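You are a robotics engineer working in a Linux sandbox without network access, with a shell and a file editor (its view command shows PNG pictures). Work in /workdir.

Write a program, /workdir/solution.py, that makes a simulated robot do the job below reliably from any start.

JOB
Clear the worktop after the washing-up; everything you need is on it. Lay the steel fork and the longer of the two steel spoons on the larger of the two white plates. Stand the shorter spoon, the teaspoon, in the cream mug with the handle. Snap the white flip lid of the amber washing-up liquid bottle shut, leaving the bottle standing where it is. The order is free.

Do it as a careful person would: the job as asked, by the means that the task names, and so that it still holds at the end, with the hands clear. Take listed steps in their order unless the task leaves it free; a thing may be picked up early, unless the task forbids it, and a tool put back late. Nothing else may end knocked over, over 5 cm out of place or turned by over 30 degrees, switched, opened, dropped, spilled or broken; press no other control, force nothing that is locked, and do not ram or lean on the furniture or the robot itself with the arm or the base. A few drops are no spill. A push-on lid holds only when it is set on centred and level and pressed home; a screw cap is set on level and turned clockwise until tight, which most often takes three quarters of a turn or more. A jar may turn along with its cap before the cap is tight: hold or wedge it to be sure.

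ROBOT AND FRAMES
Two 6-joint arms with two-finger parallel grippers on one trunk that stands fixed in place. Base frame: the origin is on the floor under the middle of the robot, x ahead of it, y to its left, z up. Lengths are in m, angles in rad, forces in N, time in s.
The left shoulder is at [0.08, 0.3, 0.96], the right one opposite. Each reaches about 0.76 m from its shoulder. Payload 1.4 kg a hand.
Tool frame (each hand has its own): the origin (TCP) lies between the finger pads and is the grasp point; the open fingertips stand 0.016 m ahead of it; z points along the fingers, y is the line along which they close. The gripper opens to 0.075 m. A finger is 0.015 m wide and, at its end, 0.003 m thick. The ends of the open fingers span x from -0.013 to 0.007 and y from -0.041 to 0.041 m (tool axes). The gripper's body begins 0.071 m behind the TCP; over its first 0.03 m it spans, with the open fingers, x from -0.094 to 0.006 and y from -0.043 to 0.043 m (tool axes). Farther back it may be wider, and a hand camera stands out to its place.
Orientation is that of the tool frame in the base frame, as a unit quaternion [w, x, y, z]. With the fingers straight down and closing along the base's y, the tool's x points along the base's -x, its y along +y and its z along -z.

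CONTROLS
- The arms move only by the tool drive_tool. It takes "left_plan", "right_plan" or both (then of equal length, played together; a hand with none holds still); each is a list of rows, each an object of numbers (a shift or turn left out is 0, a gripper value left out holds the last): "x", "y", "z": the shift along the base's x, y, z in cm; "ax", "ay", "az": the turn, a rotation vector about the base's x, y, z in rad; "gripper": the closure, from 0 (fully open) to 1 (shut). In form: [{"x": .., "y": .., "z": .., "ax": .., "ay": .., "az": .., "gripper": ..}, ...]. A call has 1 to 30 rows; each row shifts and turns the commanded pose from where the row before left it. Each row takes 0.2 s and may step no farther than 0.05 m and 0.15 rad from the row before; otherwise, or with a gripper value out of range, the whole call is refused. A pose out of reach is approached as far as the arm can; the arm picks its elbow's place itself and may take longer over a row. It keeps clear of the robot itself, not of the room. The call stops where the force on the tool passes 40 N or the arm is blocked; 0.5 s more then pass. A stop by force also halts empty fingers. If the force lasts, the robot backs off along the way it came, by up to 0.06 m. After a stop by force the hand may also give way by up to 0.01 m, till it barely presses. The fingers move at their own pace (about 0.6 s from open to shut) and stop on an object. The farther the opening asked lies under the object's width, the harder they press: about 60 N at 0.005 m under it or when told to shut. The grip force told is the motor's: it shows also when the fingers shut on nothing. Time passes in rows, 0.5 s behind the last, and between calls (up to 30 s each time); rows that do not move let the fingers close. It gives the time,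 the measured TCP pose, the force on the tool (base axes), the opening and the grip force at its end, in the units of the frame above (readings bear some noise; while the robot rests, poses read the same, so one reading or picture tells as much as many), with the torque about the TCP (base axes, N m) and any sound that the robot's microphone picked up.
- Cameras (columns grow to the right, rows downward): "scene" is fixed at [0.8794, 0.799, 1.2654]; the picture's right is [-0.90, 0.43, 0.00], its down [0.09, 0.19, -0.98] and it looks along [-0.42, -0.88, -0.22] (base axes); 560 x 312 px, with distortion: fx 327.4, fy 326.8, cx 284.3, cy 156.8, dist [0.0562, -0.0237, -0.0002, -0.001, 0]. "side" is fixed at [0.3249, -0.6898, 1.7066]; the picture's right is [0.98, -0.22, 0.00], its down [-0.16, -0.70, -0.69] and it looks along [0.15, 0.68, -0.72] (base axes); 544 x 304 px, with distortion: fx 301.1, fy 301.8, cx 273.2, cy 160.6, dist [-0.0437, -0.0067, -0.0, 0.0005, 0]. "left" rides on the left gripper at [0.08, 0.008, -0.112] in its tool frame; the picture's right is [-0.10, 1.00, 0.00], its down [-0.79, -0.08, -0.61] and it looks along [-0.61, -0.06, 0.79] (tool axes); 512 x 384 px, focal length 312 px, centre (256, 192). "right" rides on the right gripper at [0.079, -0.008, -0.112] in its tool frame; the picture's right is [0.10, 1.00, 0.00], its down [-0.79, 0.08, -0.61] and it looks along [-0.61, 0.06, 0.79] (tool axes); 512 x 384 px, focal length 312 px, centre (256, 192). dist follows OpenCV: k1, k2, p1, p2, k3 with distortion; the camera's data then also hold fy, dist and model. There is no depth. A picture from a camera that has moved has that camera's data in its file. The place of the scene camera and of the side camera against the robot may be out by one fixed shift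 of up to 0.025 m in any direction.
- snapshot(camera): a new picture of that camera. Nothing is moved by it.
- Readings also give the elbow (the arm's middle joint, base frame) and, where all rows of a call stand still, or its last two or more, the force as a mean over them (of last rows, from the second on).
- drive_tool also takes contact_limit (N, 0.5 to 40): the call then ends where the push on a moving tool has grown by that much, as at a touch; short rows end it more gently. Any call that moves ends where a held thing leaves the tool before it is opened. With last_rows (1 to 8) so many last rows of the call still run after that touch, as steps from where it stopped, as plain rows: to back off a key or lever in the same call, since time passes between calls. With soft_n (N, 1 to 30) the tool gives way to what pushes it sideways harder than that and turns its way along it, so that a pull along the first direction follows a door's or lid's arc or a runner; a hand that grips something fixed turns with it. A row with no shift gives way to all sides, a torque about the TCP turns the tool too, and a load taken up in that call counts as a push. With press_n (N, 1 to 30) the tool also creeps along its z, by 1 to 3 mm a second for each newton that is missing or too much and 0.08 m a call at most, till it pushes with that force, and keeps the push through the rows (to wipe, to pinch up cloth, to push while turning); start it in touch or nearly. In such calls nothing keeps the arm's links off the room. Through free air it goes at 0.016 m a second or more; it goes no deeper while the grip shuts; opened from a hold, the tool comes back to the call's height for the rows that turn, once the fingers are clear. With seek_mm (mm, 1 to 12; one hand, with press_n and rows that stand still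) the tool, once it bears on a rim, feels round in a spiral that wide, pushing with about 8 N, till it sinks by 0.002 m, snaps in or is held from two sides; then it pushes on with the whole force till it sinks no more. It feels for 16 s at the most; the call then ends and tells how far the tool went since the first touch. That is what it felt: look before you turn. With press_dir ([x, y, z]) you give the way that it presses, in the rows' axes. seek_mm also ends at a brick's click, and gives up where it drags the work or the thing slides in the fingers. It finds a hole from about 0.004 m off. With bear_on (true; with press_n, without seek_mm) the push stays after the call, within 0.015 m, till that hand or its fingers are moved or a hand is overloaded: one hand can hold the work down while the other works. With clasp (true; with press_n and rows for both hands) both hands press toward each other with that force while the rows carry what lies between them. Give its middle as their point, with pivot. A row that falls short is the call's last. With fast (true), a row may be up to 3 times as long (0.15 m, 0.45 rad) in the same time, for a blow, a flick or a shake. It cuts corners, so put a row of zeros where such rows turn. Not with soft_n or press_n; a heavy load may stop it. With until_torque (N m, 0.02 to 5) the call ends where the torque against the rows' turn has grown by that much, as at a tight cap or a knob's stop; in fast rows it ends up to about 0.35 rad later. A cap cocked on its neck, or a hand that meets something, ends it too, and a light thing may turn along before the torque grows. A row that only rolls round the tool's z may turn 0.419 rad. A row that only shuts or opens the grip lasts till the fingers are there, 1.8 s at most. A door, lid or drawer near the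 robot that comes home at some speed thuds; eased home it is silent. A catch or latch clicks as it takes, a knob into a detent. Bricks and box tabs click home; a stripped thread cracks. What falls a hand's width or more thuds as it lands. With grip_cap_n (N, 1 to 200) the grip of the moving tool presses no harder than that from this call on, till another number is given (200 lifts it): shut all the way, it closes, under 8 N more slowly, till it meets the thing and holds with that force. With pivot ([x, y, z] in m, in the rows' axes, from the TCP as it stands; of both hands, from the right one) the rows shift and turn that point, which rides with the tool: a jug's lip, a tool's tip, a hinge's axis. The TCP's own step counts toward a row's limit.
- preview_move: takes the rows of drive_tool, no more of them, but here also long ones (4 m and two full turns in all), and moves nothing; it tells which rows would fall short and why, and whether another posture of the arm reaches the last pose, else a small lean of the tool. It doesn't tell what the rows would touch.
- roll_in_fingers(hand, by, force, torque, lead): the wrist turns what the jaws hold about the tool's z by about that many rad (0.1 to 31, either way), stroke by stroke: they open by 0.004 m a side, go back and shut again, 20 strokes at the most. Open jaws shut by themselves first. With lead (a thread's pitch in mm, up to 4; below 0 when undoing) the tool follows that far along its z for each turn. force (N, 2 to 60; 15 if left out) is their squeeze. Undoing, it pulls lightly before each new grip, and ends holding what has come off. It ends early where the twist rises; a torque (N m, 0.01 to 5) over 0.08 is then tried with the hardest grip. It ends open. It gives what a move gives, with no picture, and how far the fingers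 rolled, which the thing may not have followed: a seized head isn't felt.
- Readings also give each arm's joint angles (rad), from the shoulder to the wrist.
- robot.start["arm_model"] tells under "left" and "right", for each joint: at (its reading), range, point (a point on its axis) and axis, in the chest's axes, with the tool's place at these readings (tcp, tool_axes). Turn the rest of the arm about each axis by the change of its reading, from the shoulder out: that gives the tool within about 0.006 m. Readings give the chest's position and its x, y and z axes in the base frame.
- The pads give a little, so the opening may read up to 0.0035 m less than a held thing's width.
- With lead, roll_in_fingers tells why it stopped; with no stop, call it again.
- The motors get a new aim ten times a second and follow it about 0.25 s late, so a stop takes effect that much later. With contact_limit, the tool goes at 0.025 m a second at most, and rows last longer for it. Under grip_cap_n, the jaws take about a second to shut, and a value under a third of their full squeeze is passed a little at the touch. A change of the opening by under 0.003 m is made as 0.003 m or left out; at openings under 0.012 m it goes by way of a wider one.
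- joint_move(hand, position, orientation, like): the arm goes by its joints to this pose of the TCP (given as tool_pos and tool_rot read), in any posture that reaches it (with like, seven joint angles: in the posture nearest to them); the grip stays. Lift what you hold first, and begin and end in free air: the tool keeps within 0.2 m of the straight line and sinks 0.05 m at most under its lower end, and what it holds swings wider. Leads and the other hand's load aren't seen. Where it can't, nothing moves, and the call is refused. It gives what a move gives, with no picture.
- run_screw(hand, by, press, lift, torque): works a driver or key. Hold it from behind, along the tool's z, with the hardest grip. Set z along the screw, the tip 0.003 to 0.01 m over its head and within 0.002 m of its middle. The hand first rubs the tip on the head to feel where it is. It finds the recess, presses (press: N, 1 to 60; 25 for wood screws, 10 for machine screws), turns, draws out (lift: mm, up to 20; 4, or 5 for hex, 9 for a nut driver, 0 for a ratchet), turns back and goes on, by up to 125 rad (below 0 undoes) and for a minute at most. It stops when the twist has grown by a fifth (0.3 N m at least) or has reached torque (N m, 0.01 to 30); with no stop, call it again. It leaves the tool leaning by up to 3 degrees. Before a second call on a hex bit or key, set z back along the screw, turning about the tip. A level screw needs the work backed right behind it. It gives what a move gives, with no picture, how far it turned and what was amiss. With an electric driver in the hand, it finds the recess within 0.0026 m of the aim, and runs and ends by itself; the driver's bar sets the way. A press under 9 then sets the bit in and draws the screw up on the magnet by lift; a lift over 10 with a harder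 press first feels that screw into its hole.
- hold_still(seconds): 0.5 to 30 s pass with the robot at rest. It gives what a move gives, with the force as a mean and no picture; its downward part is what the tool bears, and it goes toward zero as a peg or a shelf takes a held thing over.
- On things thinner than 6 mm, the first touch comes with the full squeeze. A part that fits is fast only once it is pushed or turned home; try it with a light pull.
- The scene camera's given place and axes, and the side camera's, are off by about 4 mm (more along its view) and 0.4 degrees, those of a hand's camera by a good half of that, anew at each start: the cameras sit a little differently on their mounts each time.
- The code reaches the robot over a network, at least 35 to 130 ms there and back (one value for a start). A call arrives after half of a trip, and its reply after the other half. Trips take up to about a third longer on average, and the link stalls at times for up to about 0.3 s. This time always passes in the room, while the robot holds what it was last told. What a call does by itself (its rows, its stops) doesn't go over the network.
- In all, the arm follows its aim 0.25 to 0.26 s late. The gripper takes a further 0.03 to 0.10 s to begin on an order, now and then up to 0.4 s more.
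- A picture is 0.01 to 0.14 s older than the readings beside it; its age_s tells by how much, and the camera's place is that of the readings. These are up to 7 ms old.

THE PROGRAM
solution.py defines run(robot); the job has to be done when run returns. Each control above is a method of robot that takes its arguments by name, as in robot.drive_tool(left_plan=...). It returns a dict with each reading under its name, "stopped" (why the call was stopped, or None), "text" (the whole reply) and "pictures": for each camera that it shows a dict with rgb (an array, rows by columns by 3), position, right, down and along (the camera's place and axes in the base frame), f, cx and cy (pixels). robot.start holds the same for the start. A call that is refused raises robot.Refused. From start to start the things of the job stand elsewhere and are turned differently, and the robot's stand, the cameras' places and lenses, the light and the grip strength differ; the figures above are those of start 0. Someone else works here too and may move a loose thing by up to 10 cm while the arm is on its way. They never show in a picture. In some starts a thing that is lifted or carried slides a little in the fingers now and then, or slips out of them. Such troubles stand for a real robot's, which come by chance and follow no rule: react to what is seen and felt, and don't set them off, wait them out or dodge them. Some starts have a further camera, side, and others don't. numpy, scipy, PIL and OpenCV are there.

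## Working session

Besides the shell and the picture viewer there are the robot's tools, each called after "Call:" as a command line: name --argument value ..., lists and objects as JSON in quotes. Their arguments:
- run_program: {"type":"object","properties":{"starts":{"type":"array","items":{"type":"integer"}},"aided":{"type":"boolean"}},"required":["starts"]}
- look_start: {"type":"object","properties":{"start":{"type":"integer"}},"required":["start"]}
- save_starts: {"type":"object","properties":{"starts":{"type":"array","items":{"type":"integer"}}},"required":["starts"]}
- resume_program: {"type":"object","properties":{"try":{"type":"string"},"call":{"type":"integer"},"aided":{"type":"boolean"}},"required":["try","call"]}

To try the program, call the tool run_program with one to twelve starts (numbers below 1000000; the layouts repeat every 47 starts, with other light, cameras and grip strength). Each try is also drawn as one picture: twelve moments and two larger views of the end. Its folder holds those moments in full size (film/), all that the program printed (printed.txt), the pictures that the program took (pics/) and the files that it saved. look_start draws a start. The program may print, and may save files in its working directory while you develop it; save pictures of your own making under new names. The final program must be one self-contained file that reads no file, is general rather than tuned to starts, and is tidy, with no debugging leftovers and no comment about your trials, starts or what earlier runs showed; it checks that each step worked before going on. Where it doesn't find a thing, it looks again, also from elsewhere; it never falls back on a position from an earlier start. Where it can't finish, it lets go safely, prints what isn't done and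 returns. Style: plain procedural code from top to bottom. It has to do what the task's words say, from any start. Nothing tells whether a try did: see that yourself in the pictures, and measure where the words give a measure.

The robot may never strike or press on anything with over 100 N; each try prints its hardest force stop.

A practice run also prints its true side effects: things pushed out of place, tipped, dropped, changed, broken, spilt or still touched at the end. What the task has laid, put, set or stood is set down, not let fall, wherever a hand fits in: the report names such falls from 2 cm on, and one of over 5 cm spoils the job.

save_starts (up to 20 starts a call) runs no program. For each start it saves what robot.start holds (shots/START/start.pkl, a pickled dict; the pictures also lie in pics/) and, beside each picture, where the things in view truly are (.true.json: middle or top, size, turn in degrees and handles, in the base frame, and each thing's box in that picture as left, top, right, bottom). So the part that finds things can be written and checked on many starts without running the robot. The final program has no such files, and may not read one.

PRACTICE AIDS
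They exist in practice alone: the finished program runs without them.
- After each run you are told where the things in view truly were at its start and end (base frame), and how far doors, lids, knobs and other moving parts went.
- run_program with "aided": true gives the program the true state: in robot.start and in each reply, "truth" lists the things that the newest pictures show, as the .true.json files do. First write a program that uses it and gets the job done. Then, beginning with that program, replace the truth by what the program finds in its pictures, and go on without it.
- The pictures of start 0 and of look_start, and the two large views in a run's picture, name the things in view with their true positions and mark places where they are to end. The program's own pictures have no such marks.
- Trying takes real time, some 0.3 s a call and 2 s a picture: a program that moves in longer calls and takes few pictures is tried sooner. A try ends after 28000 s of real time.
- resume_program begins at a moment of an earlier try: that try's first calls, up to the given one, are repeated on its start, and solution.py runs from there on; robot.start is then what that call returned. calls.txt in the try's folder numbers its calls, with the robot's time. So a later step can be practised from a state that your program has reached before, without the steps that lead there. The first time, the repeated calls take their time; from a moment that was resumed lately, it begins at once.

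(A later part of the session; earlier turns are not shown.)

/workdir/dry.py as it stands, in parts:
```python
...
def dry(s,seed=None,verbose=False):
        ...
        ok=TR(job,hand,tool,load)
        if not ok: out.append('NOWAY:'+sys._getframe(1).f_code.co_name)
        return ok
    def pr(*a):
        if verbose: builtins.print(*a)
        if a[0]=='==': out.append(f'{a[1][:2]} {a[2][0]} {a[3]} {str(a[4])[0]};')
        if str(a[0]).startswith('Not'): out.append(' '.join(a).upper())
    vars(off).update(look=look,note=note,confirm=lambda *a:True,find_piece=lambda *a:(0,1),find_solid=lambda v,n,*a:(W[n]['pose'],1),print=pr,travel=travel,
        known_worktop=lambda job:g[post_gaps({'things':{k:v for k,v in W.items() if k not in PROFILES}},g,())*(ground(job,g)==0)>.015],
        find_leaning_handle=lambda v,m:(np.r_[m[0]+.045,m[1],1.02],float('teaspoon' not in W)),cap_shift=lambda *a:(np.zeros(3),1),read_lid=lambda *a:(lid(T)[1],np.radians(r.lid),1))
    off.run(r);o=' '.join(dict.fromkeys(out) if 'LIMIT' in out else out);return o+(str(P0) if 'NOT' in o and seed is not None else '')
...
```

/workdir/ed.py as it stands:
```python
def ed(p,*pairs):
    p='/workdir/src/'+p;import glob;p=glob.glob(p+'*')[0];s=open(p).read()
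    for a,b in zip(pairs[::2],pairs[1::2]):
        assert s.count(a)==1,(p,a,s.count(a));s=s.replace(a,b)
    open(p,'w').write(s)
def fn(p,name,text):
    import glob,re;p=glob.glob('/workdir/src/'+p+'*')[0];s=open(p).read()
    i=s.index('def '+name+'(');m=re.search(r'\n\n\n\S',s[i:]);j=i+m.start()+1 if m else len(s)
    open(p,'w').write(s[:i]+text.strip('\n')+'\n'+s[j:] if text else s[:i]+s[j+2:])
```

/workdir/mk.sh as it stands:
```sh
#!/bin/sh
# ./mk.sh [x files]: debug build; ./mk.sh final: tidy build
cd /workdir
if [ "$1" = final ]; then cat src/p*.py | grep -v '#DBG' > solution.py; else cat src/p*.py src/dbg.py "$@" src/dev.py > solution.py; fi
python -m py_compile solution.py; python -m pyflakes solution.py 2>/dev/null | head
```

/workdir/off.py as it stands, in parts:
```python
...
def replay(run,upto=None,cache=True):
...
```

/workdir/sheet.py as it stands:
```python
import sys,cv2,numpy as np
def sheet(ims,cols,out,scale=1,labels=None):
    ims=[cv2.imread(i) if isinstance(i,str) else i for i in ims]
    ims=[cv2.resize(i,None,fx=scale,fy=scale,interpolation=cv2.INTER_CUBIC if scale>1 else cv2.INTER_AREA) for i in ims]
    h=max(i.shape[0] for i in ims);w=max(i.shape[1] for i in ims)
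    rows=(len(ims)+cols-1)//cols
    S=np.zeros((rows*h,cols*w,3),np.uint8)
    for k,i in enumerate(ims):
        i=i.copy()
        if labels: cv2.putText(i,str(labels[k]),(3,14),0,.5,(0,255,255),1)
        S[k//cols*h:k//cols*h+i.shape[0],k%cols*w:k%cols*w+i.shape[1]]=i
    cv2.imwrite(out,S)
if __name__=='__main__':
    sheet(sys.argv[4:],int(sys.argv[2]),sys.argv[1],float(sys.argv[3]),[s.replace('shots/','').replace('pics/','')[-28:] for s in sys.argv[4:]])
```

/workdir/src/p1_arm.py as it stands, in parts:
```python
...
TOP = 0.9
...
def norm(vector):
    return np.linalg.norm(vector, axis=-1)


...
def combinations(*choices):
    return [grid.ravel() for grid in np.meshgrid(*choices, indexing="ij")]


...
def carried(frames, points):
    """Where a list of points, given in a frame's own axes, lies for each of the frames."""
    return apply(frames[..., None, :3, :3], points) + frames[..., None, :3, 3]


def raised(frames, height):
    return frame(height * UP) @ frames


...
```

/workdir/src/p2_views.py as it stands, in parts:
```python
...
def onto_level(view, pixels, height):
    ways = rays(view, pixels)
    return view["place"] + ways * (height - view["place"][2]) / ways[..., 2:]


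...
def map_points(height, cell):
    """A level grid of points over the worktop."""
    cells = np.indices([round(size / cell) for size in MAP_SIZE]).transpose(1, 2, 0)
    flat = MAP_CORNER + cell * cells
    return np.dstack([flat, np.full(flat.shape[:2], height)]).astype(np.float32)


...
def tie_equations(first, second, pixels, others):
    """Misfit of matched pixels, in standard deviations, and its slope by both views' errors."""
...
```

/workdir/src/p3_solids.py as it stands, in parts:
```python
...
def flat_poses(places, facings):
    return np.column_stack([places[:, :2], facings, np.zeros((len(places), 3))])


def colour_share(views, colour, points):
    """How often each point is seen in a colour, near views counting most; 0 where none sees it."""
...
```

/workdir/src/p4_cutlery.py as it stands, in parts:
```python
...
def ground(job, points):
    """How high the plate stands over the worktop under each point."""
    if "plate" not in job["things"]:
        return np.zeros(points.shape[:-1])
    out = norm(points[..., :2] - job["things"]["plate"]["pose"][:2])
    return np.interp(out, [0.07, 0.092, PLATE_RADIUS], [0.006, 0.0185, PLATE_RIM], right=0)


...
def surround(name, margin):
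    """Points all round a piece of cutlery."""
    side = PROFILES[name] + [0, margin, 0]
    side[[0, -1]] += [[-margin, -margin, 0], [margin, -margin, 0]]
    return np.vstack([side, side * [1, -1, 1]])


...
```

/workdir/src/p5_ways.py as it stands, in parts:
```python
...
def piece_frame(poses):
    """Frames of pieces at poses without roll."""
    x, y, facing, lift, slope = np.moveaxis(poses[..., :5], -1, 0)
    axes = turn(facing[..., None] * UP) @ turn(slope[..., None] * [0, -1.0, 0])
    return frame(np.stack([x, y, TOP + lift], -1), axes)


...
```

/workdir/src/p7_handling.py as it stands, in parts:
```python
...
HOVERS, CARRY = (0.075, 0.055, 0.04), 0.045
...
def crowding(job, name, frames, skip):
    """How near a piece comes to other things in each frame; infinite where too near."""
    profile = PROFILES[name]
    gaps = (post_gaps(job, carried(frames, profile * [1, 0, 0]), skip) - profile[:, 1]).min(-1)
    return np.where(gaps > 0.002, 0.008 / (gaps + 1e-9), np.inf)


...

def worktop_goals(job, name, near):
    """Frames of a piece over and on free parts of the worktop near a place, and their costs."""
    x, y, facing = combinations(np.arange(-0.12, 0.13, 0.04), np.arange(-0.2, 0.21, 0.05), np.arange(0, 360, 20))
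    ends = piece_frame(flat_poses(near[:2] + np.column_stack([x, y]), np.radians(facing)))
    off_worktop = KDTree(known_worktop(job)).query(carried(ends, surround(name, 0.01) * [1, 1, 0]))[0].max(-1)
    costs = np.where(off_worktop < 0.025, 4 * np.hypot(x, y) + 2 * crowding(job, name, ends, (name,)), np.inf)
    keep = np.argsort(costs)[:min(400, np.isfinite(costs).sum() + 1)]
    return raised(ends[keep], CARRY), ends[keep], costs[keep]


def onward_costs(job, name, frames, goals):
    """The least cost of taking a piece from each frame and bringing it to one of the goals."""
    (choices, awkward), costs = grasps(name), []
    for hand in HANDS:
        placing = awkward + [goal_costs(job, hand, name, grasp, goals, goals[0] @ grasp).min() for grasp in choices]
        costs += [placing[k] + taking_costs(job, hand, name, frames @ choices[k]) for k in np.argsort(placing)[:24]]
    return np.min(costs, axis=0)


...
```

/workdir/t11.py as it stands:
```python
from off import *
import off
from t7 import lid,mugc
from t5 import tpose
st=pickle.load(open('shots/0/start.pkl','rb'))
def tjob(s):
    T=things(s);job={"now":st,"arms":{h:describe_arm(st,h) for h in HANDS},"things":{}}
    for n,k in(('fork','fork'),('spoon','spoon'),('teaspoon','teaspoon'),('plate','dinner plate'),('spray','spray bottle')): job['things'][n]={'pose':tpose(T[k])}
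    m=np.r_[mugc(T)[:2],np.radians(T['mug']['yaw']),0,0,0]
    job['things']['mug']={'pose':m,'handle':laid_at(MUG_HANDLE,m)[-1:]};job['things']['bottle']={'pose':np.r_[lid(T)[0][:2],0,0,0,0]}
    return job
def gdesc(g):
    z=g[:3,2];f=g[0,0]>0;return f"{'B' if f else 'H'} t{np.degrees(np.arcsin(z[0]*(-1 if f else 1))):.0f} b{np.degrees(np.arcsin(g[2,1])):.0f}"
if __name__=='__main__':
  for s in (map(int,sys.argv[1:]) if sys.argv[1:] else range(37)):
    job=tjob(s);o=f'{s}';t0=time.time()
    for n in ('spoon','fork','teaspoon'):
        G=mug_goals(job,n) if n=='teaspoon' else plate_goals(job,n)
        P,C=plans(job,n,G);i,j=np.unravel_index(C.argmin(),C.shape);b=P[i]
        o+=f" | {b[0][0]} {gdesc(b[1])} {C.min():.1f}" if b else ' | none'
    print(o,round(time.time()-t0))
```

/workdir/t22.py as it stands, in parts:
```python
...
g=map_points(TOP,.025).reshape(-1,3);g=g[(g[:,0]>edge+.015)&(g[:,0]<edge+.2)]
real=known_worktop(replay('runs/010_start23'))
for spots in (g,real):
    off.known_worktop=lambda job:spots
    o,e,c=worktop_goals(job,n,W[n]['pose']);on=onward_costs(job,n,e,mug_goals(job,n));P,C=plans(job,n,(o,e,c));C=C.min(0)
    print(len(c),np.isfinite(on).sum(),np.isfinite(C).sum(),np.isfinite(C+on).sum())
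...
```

View /workdir/v/a.png

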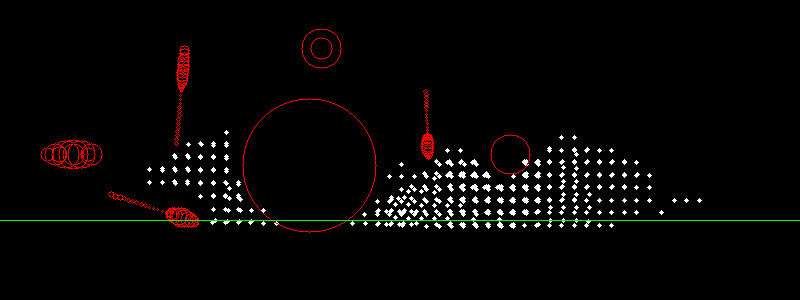

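```bash
cd /workdir && cat /tmp/b.txt; python - <<'EOF'
from ed import *
fn('p7','known_worktop','''
def on_worktop(job, points):
    """Tell whether each set of points lies on the worktop: behind its front edge, and mostly where
    it looks bare or where its speckle has tied two views."""
    views, spots = job["views"], []
    for a, b, pixels, others in job["ties"]:
        sound = norm(tie_equations(views[a], views[b], pixels, others)[0]) < 3
        spots.extend(onto_level(views[a], pixels[sound], TOP))
    spots = np.reshape(spots or [9, 9, 9], (-1, 3))
    bare = (KDTree(spots).query(points)[0] < 0.025) | (colour_share(views[:12], "bare", points) > 0.4)
    return (points[..., 0].min(-1) > np.percentile(spots[:, 0], 1) + 0.015) & (bare.mean(-1) > 0.85)
''')
fn('p7','worktop_goals','''
def worktop_goals(job, name, near):
    """Frames of a piece over and on free parts of the worktop near a place, and their costs."""
    x, y, facing = combinations(np.arange(-0.15, 0.13, 0.03), np.arange(-0.2, 0.21, 0.05), np.arange(0, 360, 15))
    ends = piece_frame(flat_poses(near[:2] + np.column_stack([x, y]), np.radians(facing)))
    costs = 4 * np.hypot(x, y) + 2 * crowding(job, name, ends, (name,))
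    costs[~on_worktop(job, carried(ends, surround(name, 0.01) * [1, 1, 0]))] = np.inf
    keep = np.argsort(costs)[:min(600, np.isfinite(costs).sum() + 1)]
    return raised(ends[keep], CARRY), ends[keep], costs[keep]
''')
ed('p7','''    """The least cost of taking a piece from each frame and bringing it to one of the goals."""''','''    """The least cost of taking a piece from each frame and bringing it to one of the goals, at once
    or by way of another of the frames."""''',
'''    return np.min(costs, axis=0)''','''    apart = 2 * norm(frames[:, None, :3, 0] - frames[:, :3, 0]) + 20 * norm(frames[:, None, :3, 3] - frames[:, :3, 3])
    return (np.min(costs, axis=0) + 2 * apart + 4 * (apart > 0)).min(-1)''')
s=open('dry.py').read();i=s.index('known_worktop=');j=s.index('\n',i)
s=s[:i]+"on_worktop=lambda job,p:((p[...,0]>edge+.015)&(p[...,0]<edge+.225)&(ground(job,p)==0)).all(-1),"+s[j:];open('dry.py','w').write(s)
EOF
python dry.py 23 4 10 20 32; cat > t21.py <<'EOF'
from off import *
ims=[]
for r in ('runs/010_start23','runs/010_start4','runs/006_start25'):
    job=replay(r);g=map_points(TOP,.004);ims.append(np.dstack([np.uint8(on_worktop(job,g[:,:,None]))[::-1,::-1]*255]*3))
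sheet(ims,3,'v/a.png',1)
EOF
python t21.py; ./mk.sh
```

```text
23 fo l H t40 b4 s-15 p; sp l B t20 b0 s-11 p; te r B t40 b15 s-12 N; LIMIT te r B t-10 b4 s-25 m;
4 fo l B t20 b-15 s-14 p; sp l B t30 b-15 s-11 p; te r B t30 b9 s-12 N; te r B t-10 b4 s-17 m;
10 fo l B t10 b-9 s-15 p; sp l B t-10 b0 s-13 p; te r H t10 b-15 s-13 N; te r B t-10 b9 s-17 m;
20 fo l H t40 b-9 s-15 p; sp l H t20 b-4 s-9 p; te r H t0 b-4 s-12 N; te r B t-10 b0 s-25 m;
32 fo l H t20 b-15 s-14 p; sp l B t20 b-4 s-11 p; te r H t30 b-4 s-32 m;
```

Call:
run_program --starts '[2,4,27,23]' --aided true

```text
start 2: the program ran to its end; ended at 635 s after 480 calls; force stops 0; side effects: none; picture: runs/011_start2/film.png
truly, at the start (base frame, m): fork middle [0.441, 0.251, 0.911], turned -86.0 degrees; dinner plate middle [0.439, 0.001, 0.912], turned -180.0 degrees; spoon middle [0.337, 0.297, 0.909], turned -91.0 degrees; teaspoon middle [0.401, -0.2, 0.907], turned 178.0 degrees; mug top [0.488, -0.472, 0.907], turned -101.0 degrees; flip lid of the washing-up liquid middle [0.679, -0.024, 1.113], turned to 70.0 degrees (shut 0.0, open 150.0); spray bottle middle [0.45, 0.453, 1.035], turned -90.0 degrees; mug middle [0.485, -0.49, 0.947], turned -101.0 degrees; side plate middle [0.66, 0.405, 0.91], turned -90.0 degrees; top drawer unit drawer middle [0.625, 0.24, 0.777], slid to 0.0 (shut 0.0, open 0.665); sponge middle [0.66, 0.09, 0.916]
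truly, at the end (base frame, m): fork middle [0.452, -0.021, 0.922], turned -163.0 degrees; dinner plate middle [0.439, 0.001, 0.912], turned -180.0 degrees; spoon middle [0.441, 0.029, 0.921], turned -162.0 degrees; teaspoon middle [0.496, -0.485, 0.967], turned 132.0 degrees; mug top [0.488, -0.472, 0.907], turned -101.0 degrees; flip lid of the washing-up liquid middle [0.664, -0.023, 1.101], turned to -0.0 degrees (shut 0.0, open 150.0); spray bottle middle [0.45, 0.453, 1.035], turned -90.0 degrees; mug middle [0.485, -0.49, 0.947], turned -101.0 degrees
truly, parts that move: flip lid of the washing-up liquid turns from 0 (shut) to 150 (open) degrees: 70 at the start, -0 to 70.1 on the way, -0 at the end; top drawer unit drawer slides from 0 (shut) to 665 (open) mm: 0 at the start, 0 to 0 on the way, 0 at the end; spray bottle trigger turns from 0 (shut) to 20 (open) degrees: -0 at the start, -0 to -0 on the way, -0 at the end; middle cupboard drawer slides from 0 (shut) to 665 (open) mm: 0 at the start, 0 to 0 on the way, 0 at the end; tank lid turns from 0 (shut) to 160 (open) degrees: 141.2 at the start, 141.2 to 141.2 on the way, 141.2 at the end
Not done: the lid is shut

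start 4: the program ran to its end; ended at 435 s after 250 calls; force stops 0; side effects: none; picture: runs/011_start4/film.png
truly, at the start (base frame, m): fork middle [0.575, 0.301, 0.911], turned -90.0 degrees; dinner plate middle [0.55, 0.067, 0.912], turned -90.0 degrees; spoon middle [0.54, 0.33, 0.909], turned -90.0 degrees; teaspoon middle [0.585, -0.14, 0.907], turned 138.0 degrees; mug top [0.601, -0.322, 0.907], turned -130.0 degrees; flip lid of the washing-up liquid middle [0.724, -0.018, 1.113], turned to 70.0 degrees (shut 0.0, open 150.0); mug middle [0.589, -0.336, 0.947], turned -130.0 degrees; spray bottle middle [0.55, 0.503, 1.035], turned -90.0 degrees; top drawer unit drawer middle [0.725, 0.29, 0.777], slid to 0.0 (shut 0.0, open 0.665); middle cupboard drawer middle [0.725, -0.27, 0.777], slid to 0.0 (shut 0.0, open 0.665)
truly, at the end (base frame, m): fork middle [0.575, 0.301, 0.911], turned -90.0 degrees; dinner plate middle [0.55, 0.067, 0.912], turned -90.0 degrees; spoon middle [0.543, 0.088, 0.921], turned -135.0 degrees; teaspoon middle [0.611, -0.337, 0.969], turned 131.0 degrees; mug top [0.601, -0.322, 0.907], turned -130.0 degrees; flip lid of the washing-up liquid middle [0.738, -0.013, 1.101], turned to -0.0 degrees (shut 0.0, open 150.0); spray bottle middle [0.55, 0.503, 1.035], turned -90.0 degrees; mug middle [0.589, -0.336, 0.947], turned -130.0 degrees
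truly, parts that move: flip lid of the washing-up liquid turns from 0 (shut) to 150 (open) degrees: 70 at the start, -0 to 70 on the way, -0 at the end; top drawer unit drawer slides from 0 (shut) to 665 (open) mm: 0 at the start, 0 to 0 on the way, 0 at the end; middle cupboard drawer slides from 0 (shut) to 665 (open) mm: 0 at the start, 0 to 0 on the way, 0 at the end; spray bottle trigger turns from 0 (shut) to 20 (open) degrees: -0 at the start, -0 to -0 on the way, -0 at the end; second drawer unit drawer slides from 0 (shut) to 665 (open) mm: 0 at the start, 0 to 0 on the way, 0 at the end; tank lid turns from 0 (shut) to 160 (open) degrees: 141.2 at the start, 141.2 to 141.2 on the way, 141.2 at the end
Not done: the fork is on the plate

start 27: the program ran to its end; ended at 286 s after 156 calls; force stops 0; side effects: none; picture: runs/011_start27/film.png
truly, at the start (base frame, m): fork middle [0.463, 0.285, 0.911], turned -8.0 degrees; dinner plate middle [0.5, 0.067, 0.912], turned -90.0 degrees; spoon middle [0.573, 0.425, 0.909], turned -90.0 degrees; teaspoon middle [0.412, -0.275, 0.907], turned 59.0 degrees; mug top [0.53, -0.296, 0.907], turned -49.0 degrees; flip lid of the washing-up liquid middle [0.745, 0.009, 1.113], turned to 70.0 degrees (shut 0.0, open 150.0); mug middle [0.542, -0.309, 0.947], turned -49.0 degrees; spray bottle middle [0.5, 0.503, 1.035], turned -90.0 degrees; middle cupboard drawer middle [0.675, -0.27, 0.777], slid to 0.0 (shut 0.0, open 0.665); top drawer unit drawer middle [0.675, 0.29, 0.777], slid to 0.0 (shut 0.0, open 0.665); spray bottle trigger middle [0.5, 0.539, 1.125], turned to -0.0 degrees (shut 0.0, open 20.0); side plate middle [0.71, 0.455, 0.91], turned -90.0 degrees; sponge middle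 [0.71, 0.14, 0.916]
truly, at the end (base frame, m): fork middle [0.482, 0.053, 0.923], turned -45.0 degrees; dinner plate middle [0.5, 0.067, 0.912], turned -90.0 degrees; spoon middle [0.573, 0.425, 0.909], turned -90.0 degrees; teaspoon middle [0.548, -0.302, 0.969], turned 168.0 degrees; mug top [0.53, -0.296, 0.907], turned -49.0 degrees; flip lid of the washing-up liquid middle [0.736, -0.003, 1.101], turned to -0.0 degrees (shut 0.0, open 150.0); spray bottle middle [0.5, 0.503, 1.035], turned -90.0 degrees; spray bottle trigger middle [0.5, 0.539, 1.125], turned to -0.0 degrees (shut 0.0, open 20.0); mug middle [0.542, -0.309, 0.947], turned -49.0 degrees
truly, parts that move: flip lid of the washing-up liquid turns from 0 (shut) to 150 (open) degrees: 70 at the start, -0 to 70 on the way, -0 at the end; middle cupboard drawer slides from 0 (shut) to 665 (open) mm: 0 at the start, 0 to 0 on the way, 0 at the end; top drawer unit drawer slides from 0 (shut) to 665 (open) mm: 0 at the start, 0 to 0 on the way, 0 at the end; spray bottle trigger turns from 0 (shut) to 20 (open) degrees: -0 at the start, -0 to -0 on the way, -0 at the end; second drawer unit drawer slides from 0 (shut) to 665 (open) mm: 0 at the start, 0 to 0 on the way, 0 at the end; tank lid turns from 0 (shut) to 160 (open) degrees: 141.2 at the start, 141.2 to 141.2 on the way, 141.2 at the end
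Not done: the spoon is on the plate

start 23: the program ran to its end; ended at 731 s after 473 calls; force stops 0; side effects: none; picture: runs/011_start23/film.png
truly, at the start (base frame, m): fork middle [0.662, 0.439, 0.911], turned -5.0 degrees; dinner plate middle [0.529, 0.181, 0.912], turned 171.0 degrees; spoon middle [0.444, 0.495, 0.909], turned -108.0 degrees; teaspoon middle [0.614, -0.054, 0.908], turned -178.0 degrees; mug top [0.55, -0.22, 0.907], turned 115.0 degrees; flip lid of the washing-up liquid middle [0.757, 0.144, 1.113], turned to 70.0 degrees (shut 0.0, open 150.0); mug middle [0.542, -0.204, 0.947], turned 115.0 degrees; spray bottle middle [0.55, 0.653, 1.035], turned -90.0 degrees
truly, at the end (base frame, m): fork middle [0.528, 0.158, 0.923], turned -1.0 degrees; dinner plate middle [0.529, 0.181, 0.912], turned 171.0 degrees; spoon middle [0.538, 0.2, 0.921], turned -179.0 degrees; teaspoon middle [0.614, -0.054, 0.908], turned -178.0 degrees; mug top [0.55, -0.22, 0.907], turned 115.0 degrees; flip lid of the washing-up liquid middle [0.764, 0.158, 1.101], turned to -0.0 degrees (shut 0.0, open 150.0); spray bottle trigger middle [0.55, 0.689, 1.125], turned to -0.0 degrees (shut 0.0, open 20.0); spray bottle middle [0.55, 0.653, 1.035], turned -90.0 degrees; mug middle [0.542, -0.204, 0.947], turned 115.0 degrees; side plate middle [0.76, 0.605, 0.91], turned -90.0 degrees
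truly, parts that move: flip lid of the washing-up liquid turns from 0 (shut) to 150 (open) degrees: 70 at the start, -0 to 70 on the way, -0 at the end; spray bottle trigger turns from 0 (shut) to 20 (open) degrees: -0 at the start, -0 to -0 on the way, -0 at the end; middle cupboard drawer slides from 0 (shut) to 665 (open) mm: 0 at the start, 0 to 0 on the way, 0 at the end; tank lid turns from 0 (shut) to 160 (open) degrees: 141.2 at the start, 141.2 to 141.2 on the way, 141.2 at the end; top drawer unit drawer slides from 0 (shut) to 665 (open) mm: 0 at the start, 0 to 0 on the way, 0 at the end; second drawer unit drawer slides from 0 (shut) to 665 (open) mm: 0 at the start, 0 to 0 on the way, 0 at the end
Not done: the teaspoon is in the mug
```

```bash
cd /workdir; for s in 2 4 27 23; do echo "#### $s"; awk '/^==/{exit} !/confirm bottle/ && !/^note (plate|mug|bottle|spray)/' runs/011_start$s/dbg.txt | cut -c1-130 | head -$([ $s = 2 ] && echo 42 || echo 22) | tr -s ' '; done
```

```text
#### 2
note fork [ 0.44 0.251 -1.495 -0. 0. 0.028] 0.86 v0+12 truth [0.441, 0.251, 0.911] -86.0 0
note teaspoon [ 0.401 -0.2 3.115 -0. 0. -0.032] 0.78 v0+12 truth [0.401, -0.2, 0.907] 178.0 0
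note spoon [ 0.337 0.296 -1.562 0. 0. 0. ] 0.75 v0+12 truth [0.337, 0.297, 0.909] -91.0 0
lid [174. 70.] 0.32 16
 truth lid 175.0 70.0 cap err [-1 -1]
cap shift [-0.001 0.002 -0.004] 0.6 away -0.86
 (0.024, 0.048) c51 pad [24 -2 49] aim [27 -3 45] pitch -2.5 F [7. 4. 3.] 70.0 [ 681 -24 1096]
 (0.024, 0.035) c53 pad [25 -3 35] aim [26 -4 31] pitch -1.5 F [3. 2. 2.] 70.1 [ 681 -24 1096]
 (0.016, 0.03) c57 pad [15 -3 31] aim [11 -4 18] pitch -1.5 F [11. 4. 4.] 48.0 [ 684 -25 1096]
 !!call 58 None click
 (0.008, 0.026) c62 pad [ 8 0 26] aim [ 6 0 41] pitch -1.7 F [-1. -1. -2.] -0.0 [ 681 -24 1096]
 (0.0, 0.021) c65 pad [ 0 0 22] aim [-4 1 31] pitch -2.0 F [6. 1. 2.] -0.0 [ 681 -24 1096]
 press c66 pad [ 0 0 22] aim [-4 1 31] pitch -2.0 F [6. 1. 2.] -0.0 [ 681 -24 1096]
 press c68 pad [-1 0 21] aim [-4 2 27] pitch -1.8 F [4. 3. 1.] -0.0 [ 681 -24 1096]
 press c70 pad [-1 0 18] aim [-3 2 25] pitch -1.4 F [ 2. -0. -1.] -0.0 [ 681 -24 1096]
 press c72 pad [-1 0 19] aim [-2 1 22] pitch -1.9 F [2. 1. 0.] -0.0 [ 681 -24 1096]
 press c74 pad [-1 1 19] aim [-1 2 19] pitch -2.1 F [2. 0. 0.] -0.0 [ 681 -24 1096]
 press c76 pad [ 0 -1 18] aim [ 0 1 15] pitch -2.0 F [-2. -1. 0.] -0.0 [ 681 -24 1096]
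 press c78 pad [-1 0 18] aim [ 0 1 12] pitch -1.9 F [-2. -1. 0.] -0.0 [ 681 -24 1096]
 press c80 pad [-1 0 16] aim [1 2 9] pitch -1.9 F [-2. -1. 0.] -0.0 [ 681 -24 1096]
 press c82 pad [ 0 2 11] aim [2 2 6] pitch -1.3 F [-10. -6. -3.] -0.0 [ 681 -24 1096]
 press c84 pad [ 0 -1 10] aim [2 0 3] pitch -1.9 F [ 2. -0. 1.] -0.0 [ 681 -24 1096]
 press c86 pad [0 0 8] aim [ 1 1 -4] pitch -2.2 F [-2. -1. 2.] -0.0 [ 681 -24 1096]
 press c88 pad [ 1 -1 8] aim [ 1 1 -11] pitch -3.0 F [3. 2. 4.] -0.0 [ 681 -24 1096]
 press c90 pad [1 0 8] aim [ 0 2 -18] pitch -2.9 F [-2. -2. 1.] -0.0 [ 681 -24 1096]
 press c92 pad [1 0 8] aim [ -1 1 -24] pitch -2.8 F [-0. 1. 4.] -0.0 [ 681 -24 1096]
 press c94 pad [1 0 8] aim [ -2 2 -31] pitch -2.4 F [3. 2. 4.] -0.0 [ 681 -24 1096]
 press c96 pad [0 1 7] aim [ -3 2 -38] pitch -2.8 F [2. 0. 5.] -0.0 [ 681 -24 1096]
 press c98 pad [0 1 7] aim [ -4 0 -45] pitch -2.5 F [-4. -3. 2.] -0.0 [ 681 -24 1096]
 press c100 pad [1 1 6] aim [ -4 -1 -52] pitch -2.9 F [-1. -2. 4.] -0.0 [ 681 -24 1096]
 press c102 pad [ 1 -1 6] aim [ -6 -2 -59] pitch -3.1 F [1. 1. 4.] -0.0 [ 681 -24 1096]
 press c104 pad [1 0 6] aim [ -8 -2 -66] pitch -3.0 F [ 2. -1. 5.] -0.0 [ 681 -24 1096]
 press c106 pad [0 1 6] aim [ -9 -2 -72] pitch -2.9 F [5. 2. 7.] -0.0 [ 681 -24 1096]
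 press c108 pad [0 1 6] aim [-11 -4 -79] pitch -2.5 F [-1. 0. 5.] -0.0 [ 681 -24 1096]
 press c110 pad [1 0 5] aim [-12 -5 -86] pitch -2.5 F [-0. -0. 6.] -0.0 [ 681 -24 1096]
 press c112 pad [0 0 5] aim [-13 -5 -92] pitch -2.7 F [-1. -1. 5.] -0.0 [ 681 -24 1096]
 back c115 pad [-76 -38 45] aim [-81 -40 49] pitch 19.9 F [6. 4. 2.] -0.0 [ 681 -24 1096]
lid [300. 5.] 0.63 21
 truth lid 175.0 -0.0 cap err [-1 -1]
cap shift [-0.001 0.002 -0.005] 0.58 away -0.86
 (0.024, 0.048) c136 pad [24 -3 48] aim [26 -3 41] pitch -1.9 F [-1. -0. -0.] -0.0 [ 681 -24 1096]
 (0.024, 0.035) c138 pad [24 -2 33] aim [26 -2 28] pitch -1.4 F [8. 4. 3.] -0.0 [ 681 -24 1096]
#### 4
note teaspoon [ 0.587 -0.139 2.376 -0. 0. -0.088] 0.75 v0+12 truth [0.585, -0.14, 0.907] 138.0 0
note spoon [ 0.538 0.331 -1.538 -0. 0. 0.028] 0.73 v0+12 truth [0.54, 0.33, 0.909] -90.0 0
note fork [ 0.657 -0.571 4.782 -0.002 0.09 3.742] 0.39 v0+12 truth [0.575, 0.301, 0.911] -90.0 0
lid [18. 75.] 0.54 16
 truth lid 22.0 70.0 cap err [-3 1]
lid [18. 75.] 0.53 20
 truth lid 22.0 70.0 cap err [-3 1]
lid [24. 70.] 0.54 24
 truth lid 22.0 70.0 cap err [-3 1]
cap shift [ 0.001 -0.003 -0.004] 0.54 away 1.0
 (0.05, 0.048) c84 pad [-43 -19 49] aim [-45 -21 55] pitch 6.8 F [7. 3. 4.] 70.0 [ 722 -19 1096]
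 (0.05, 0.022) c87 pad [-46 -20 22] aim [-47 -22 33] pitch 6.9 F [ 2. 1. -1.] 70.0 [ 722 -19 1096]
 (0.034, 0.022) c91 pad [-30 -14 20] aim [-29 -14 13] pitch 7.2 F [2. 2. 0.] 70.0 [ 722 -19 1096]
 (0.018, 0.022) c93 pad [-16 -6 23] aim [-15 -6 15] pitch 7.0 F [-9. -5. -3.] 66.5 [ 722 -19 1096]
 (0.0, 0.021) c95 pad [-1 0 23] aim [ 1 0 14] pitch 4.7 F [-3. -2. -1.] 34.7 [ 722 -19 1096]
 press c96 pad [-1 0 23] aim [ 1 0 14] pitch 4.7 F [-3. -2. -1.] 34.7 [ 722 -19 1096]
 press c98 pad [ 1 0 19] aim [ 2 1 11] pitch 4.9 F [-12. -5. -4.] 22.4 [ 722 -19 1096]
 !!call 99 None click
 press c100 pad [ 0 0 16] aim [1 0 8] pitch 6.0 F [-11. -5. -4.] -0.0 [ 722 -19 1096]
 back c102 pad [-80 -32 40] aim [-84 -33 49] pitch 20.6 F [4. 1. 1.] -0.0 [ 722 -19 1096]
lid [300. 5.] 0.67 29
 truth lid 22.0 -0.0 cap err [-3 1]
#### 27
note teaspoon [ 0.412 -0.275 1.013 -0. 0. -0.088] 0.8 v0+12 truth [0.412, -0.275, 0.907] 59.0 0
note fork [ 0.462 0.285 -0.149 -0. 0. -0.032] 0.75 v0+12 truth [0.463, 0.285, 0.911] -8.0 0
note spoon [ 0.615 -0.747 -1.512 -0.004 0.105 3.198] 0.44 v0+12 truth [0.573, 0.425, 0.909] -90.0 0
lid [234. 70.] 0.44 16
 truth lid 234.0 70.0 cap err [-3 0]
cap shift [0.002 0.003 0.001] 0.56 away -0.2
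 (0.05, 0.048) c52 pad [26 41 48] aim [27 44 47] pitch -17.7 F [ 1. -0. 1.] 70.0 [ 745 10 1096]
 (0.05, 0.022) c55 pad [30 41 19] aim [29 44 25] pitch -13.4 F [-2. 0. -1.] 70.0 [ 745 10 1096]
 (0.034, 0.022) c58 pad [20 28 21] aim [17 26 30] pitch -9.9 F [ 3. -1. 0.] 70.0 [ 745 10 1096]
 (0.018, 0.022) c62 pad [ 9 13 24] aim [ 9 12 24] pitch -8.9 F [-3. 1. -1.] 42.0 [ 745 10 1096]
 (0.0, 0.021) c64 pad [ 1 1 19] aim [-1 -1 20] pitch -6.7 F [ 1. 1. -0.] 18.6 [ 745 10 1096]
 press c65 pad [ 1 1 19] aim [-1 -1 20] pitch -6.7 F [ 1. 1. -0.] 18.6 [ 745 10 1096]
 press c67 pad [ 0 -1 15] aim [-2 -2 17] pitch -5.8 F [-1. -0. -2.] 10.3 [ 745 10 1096]
 !!call 68 None click
 press c69 pad [ 0 -1 10] aim [-2 -1 14] pitch -3.9 F [-2. 1. 0.] -0.0 [ 745 10 1096]
 back c71 pad [-89 38 33] aim [-91 37 44] pitch 18.9 F [-7. 4. -6.] -0.0 [ 745 10 1096]
lid [180. 0.] 0.51 21
 truth lid 234.0 -0.0 cap err [-3 2]
#### 23
note spoon [ 0.441 0.493 4.44 -0. 0. 0.028] 0.61 v0+12 truth [0.444, 0.495, 0.909] -108.0 0
note teaspoon [ 0.394 0.627 1.594 -0. 0. 0.564] 0.61 v0+12 truth [0.614, -0.054, 0.908] -178.0 1
note fork [ 0.658 -0.766 1.605 -0.004 0.09 2.93 ] 0.33 v0+12 truth [0.662, 0.439, 0.911] -5.0 0
note fork [ 0.659 0.437 -0.102 -0. 0. -0.008] 0.43 v0+24 truth [0.662, 0.439, 0.911] -5.0 0
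lid [60. 70.] 0.4 28
 truth lid 61.0 70.0 cap err [-2 1]
cap shift [ 0. 0.002 -0.002] 0.49 away 0.32
 (0.05, 0.048) c79 pad [-25 -44 46] aim [-23 -47 39] pitch 3.7 F [ 6. -1. 3.] 70.0 [ 756 143 1096]
 (0.05, 0.022) c82 pad [-23 -44 21] aim [-27 -43 32] pitch 3.7 F [ 7. -2. 0.] 70.0 [ 756 143 1096]
 (0.034, 0.022) c86 pad [-17 -28 23] aim [-14 -27 15] pitch 3.6 F [-2. 1. 0.] 70.0 [ 756 143 1096]
 (0.018, 0.022) c88 pad [-10 -18 22] aim [ -6 -14 14] pitch 3.4 F [-0. -1. 1.] 54.5 [ 756 143 1096]
 (0.0, 0.021) c90 pad [ 2 1 19] aim [ 4 4 13] pitch 4.1 F [-5. 0. 0.] 18.9 [ 756 143 1096]
 press c91 pad [ 2 1 19] aim [ 4 4 13] pitch 4.1 F [-5. 0. 0.] 18.9 [ 756 143 1096]
 !!call 92 None click
 press c93 pad [ 2 0 13] aim [ 2 3 10] pitch 4.4 F [ 4. -1. 2.] -0.0 [ 756 143 1096]
 back c95 pad [-84 16 41] aim [-89 16 47] pitch 20.3 F [ 8. -1. 3.] -0.0 [ 756 143 1096]
lid [132. 0.] 0.41 33
 truth lid 61.0 -0.0 cap err [-2 1]
```

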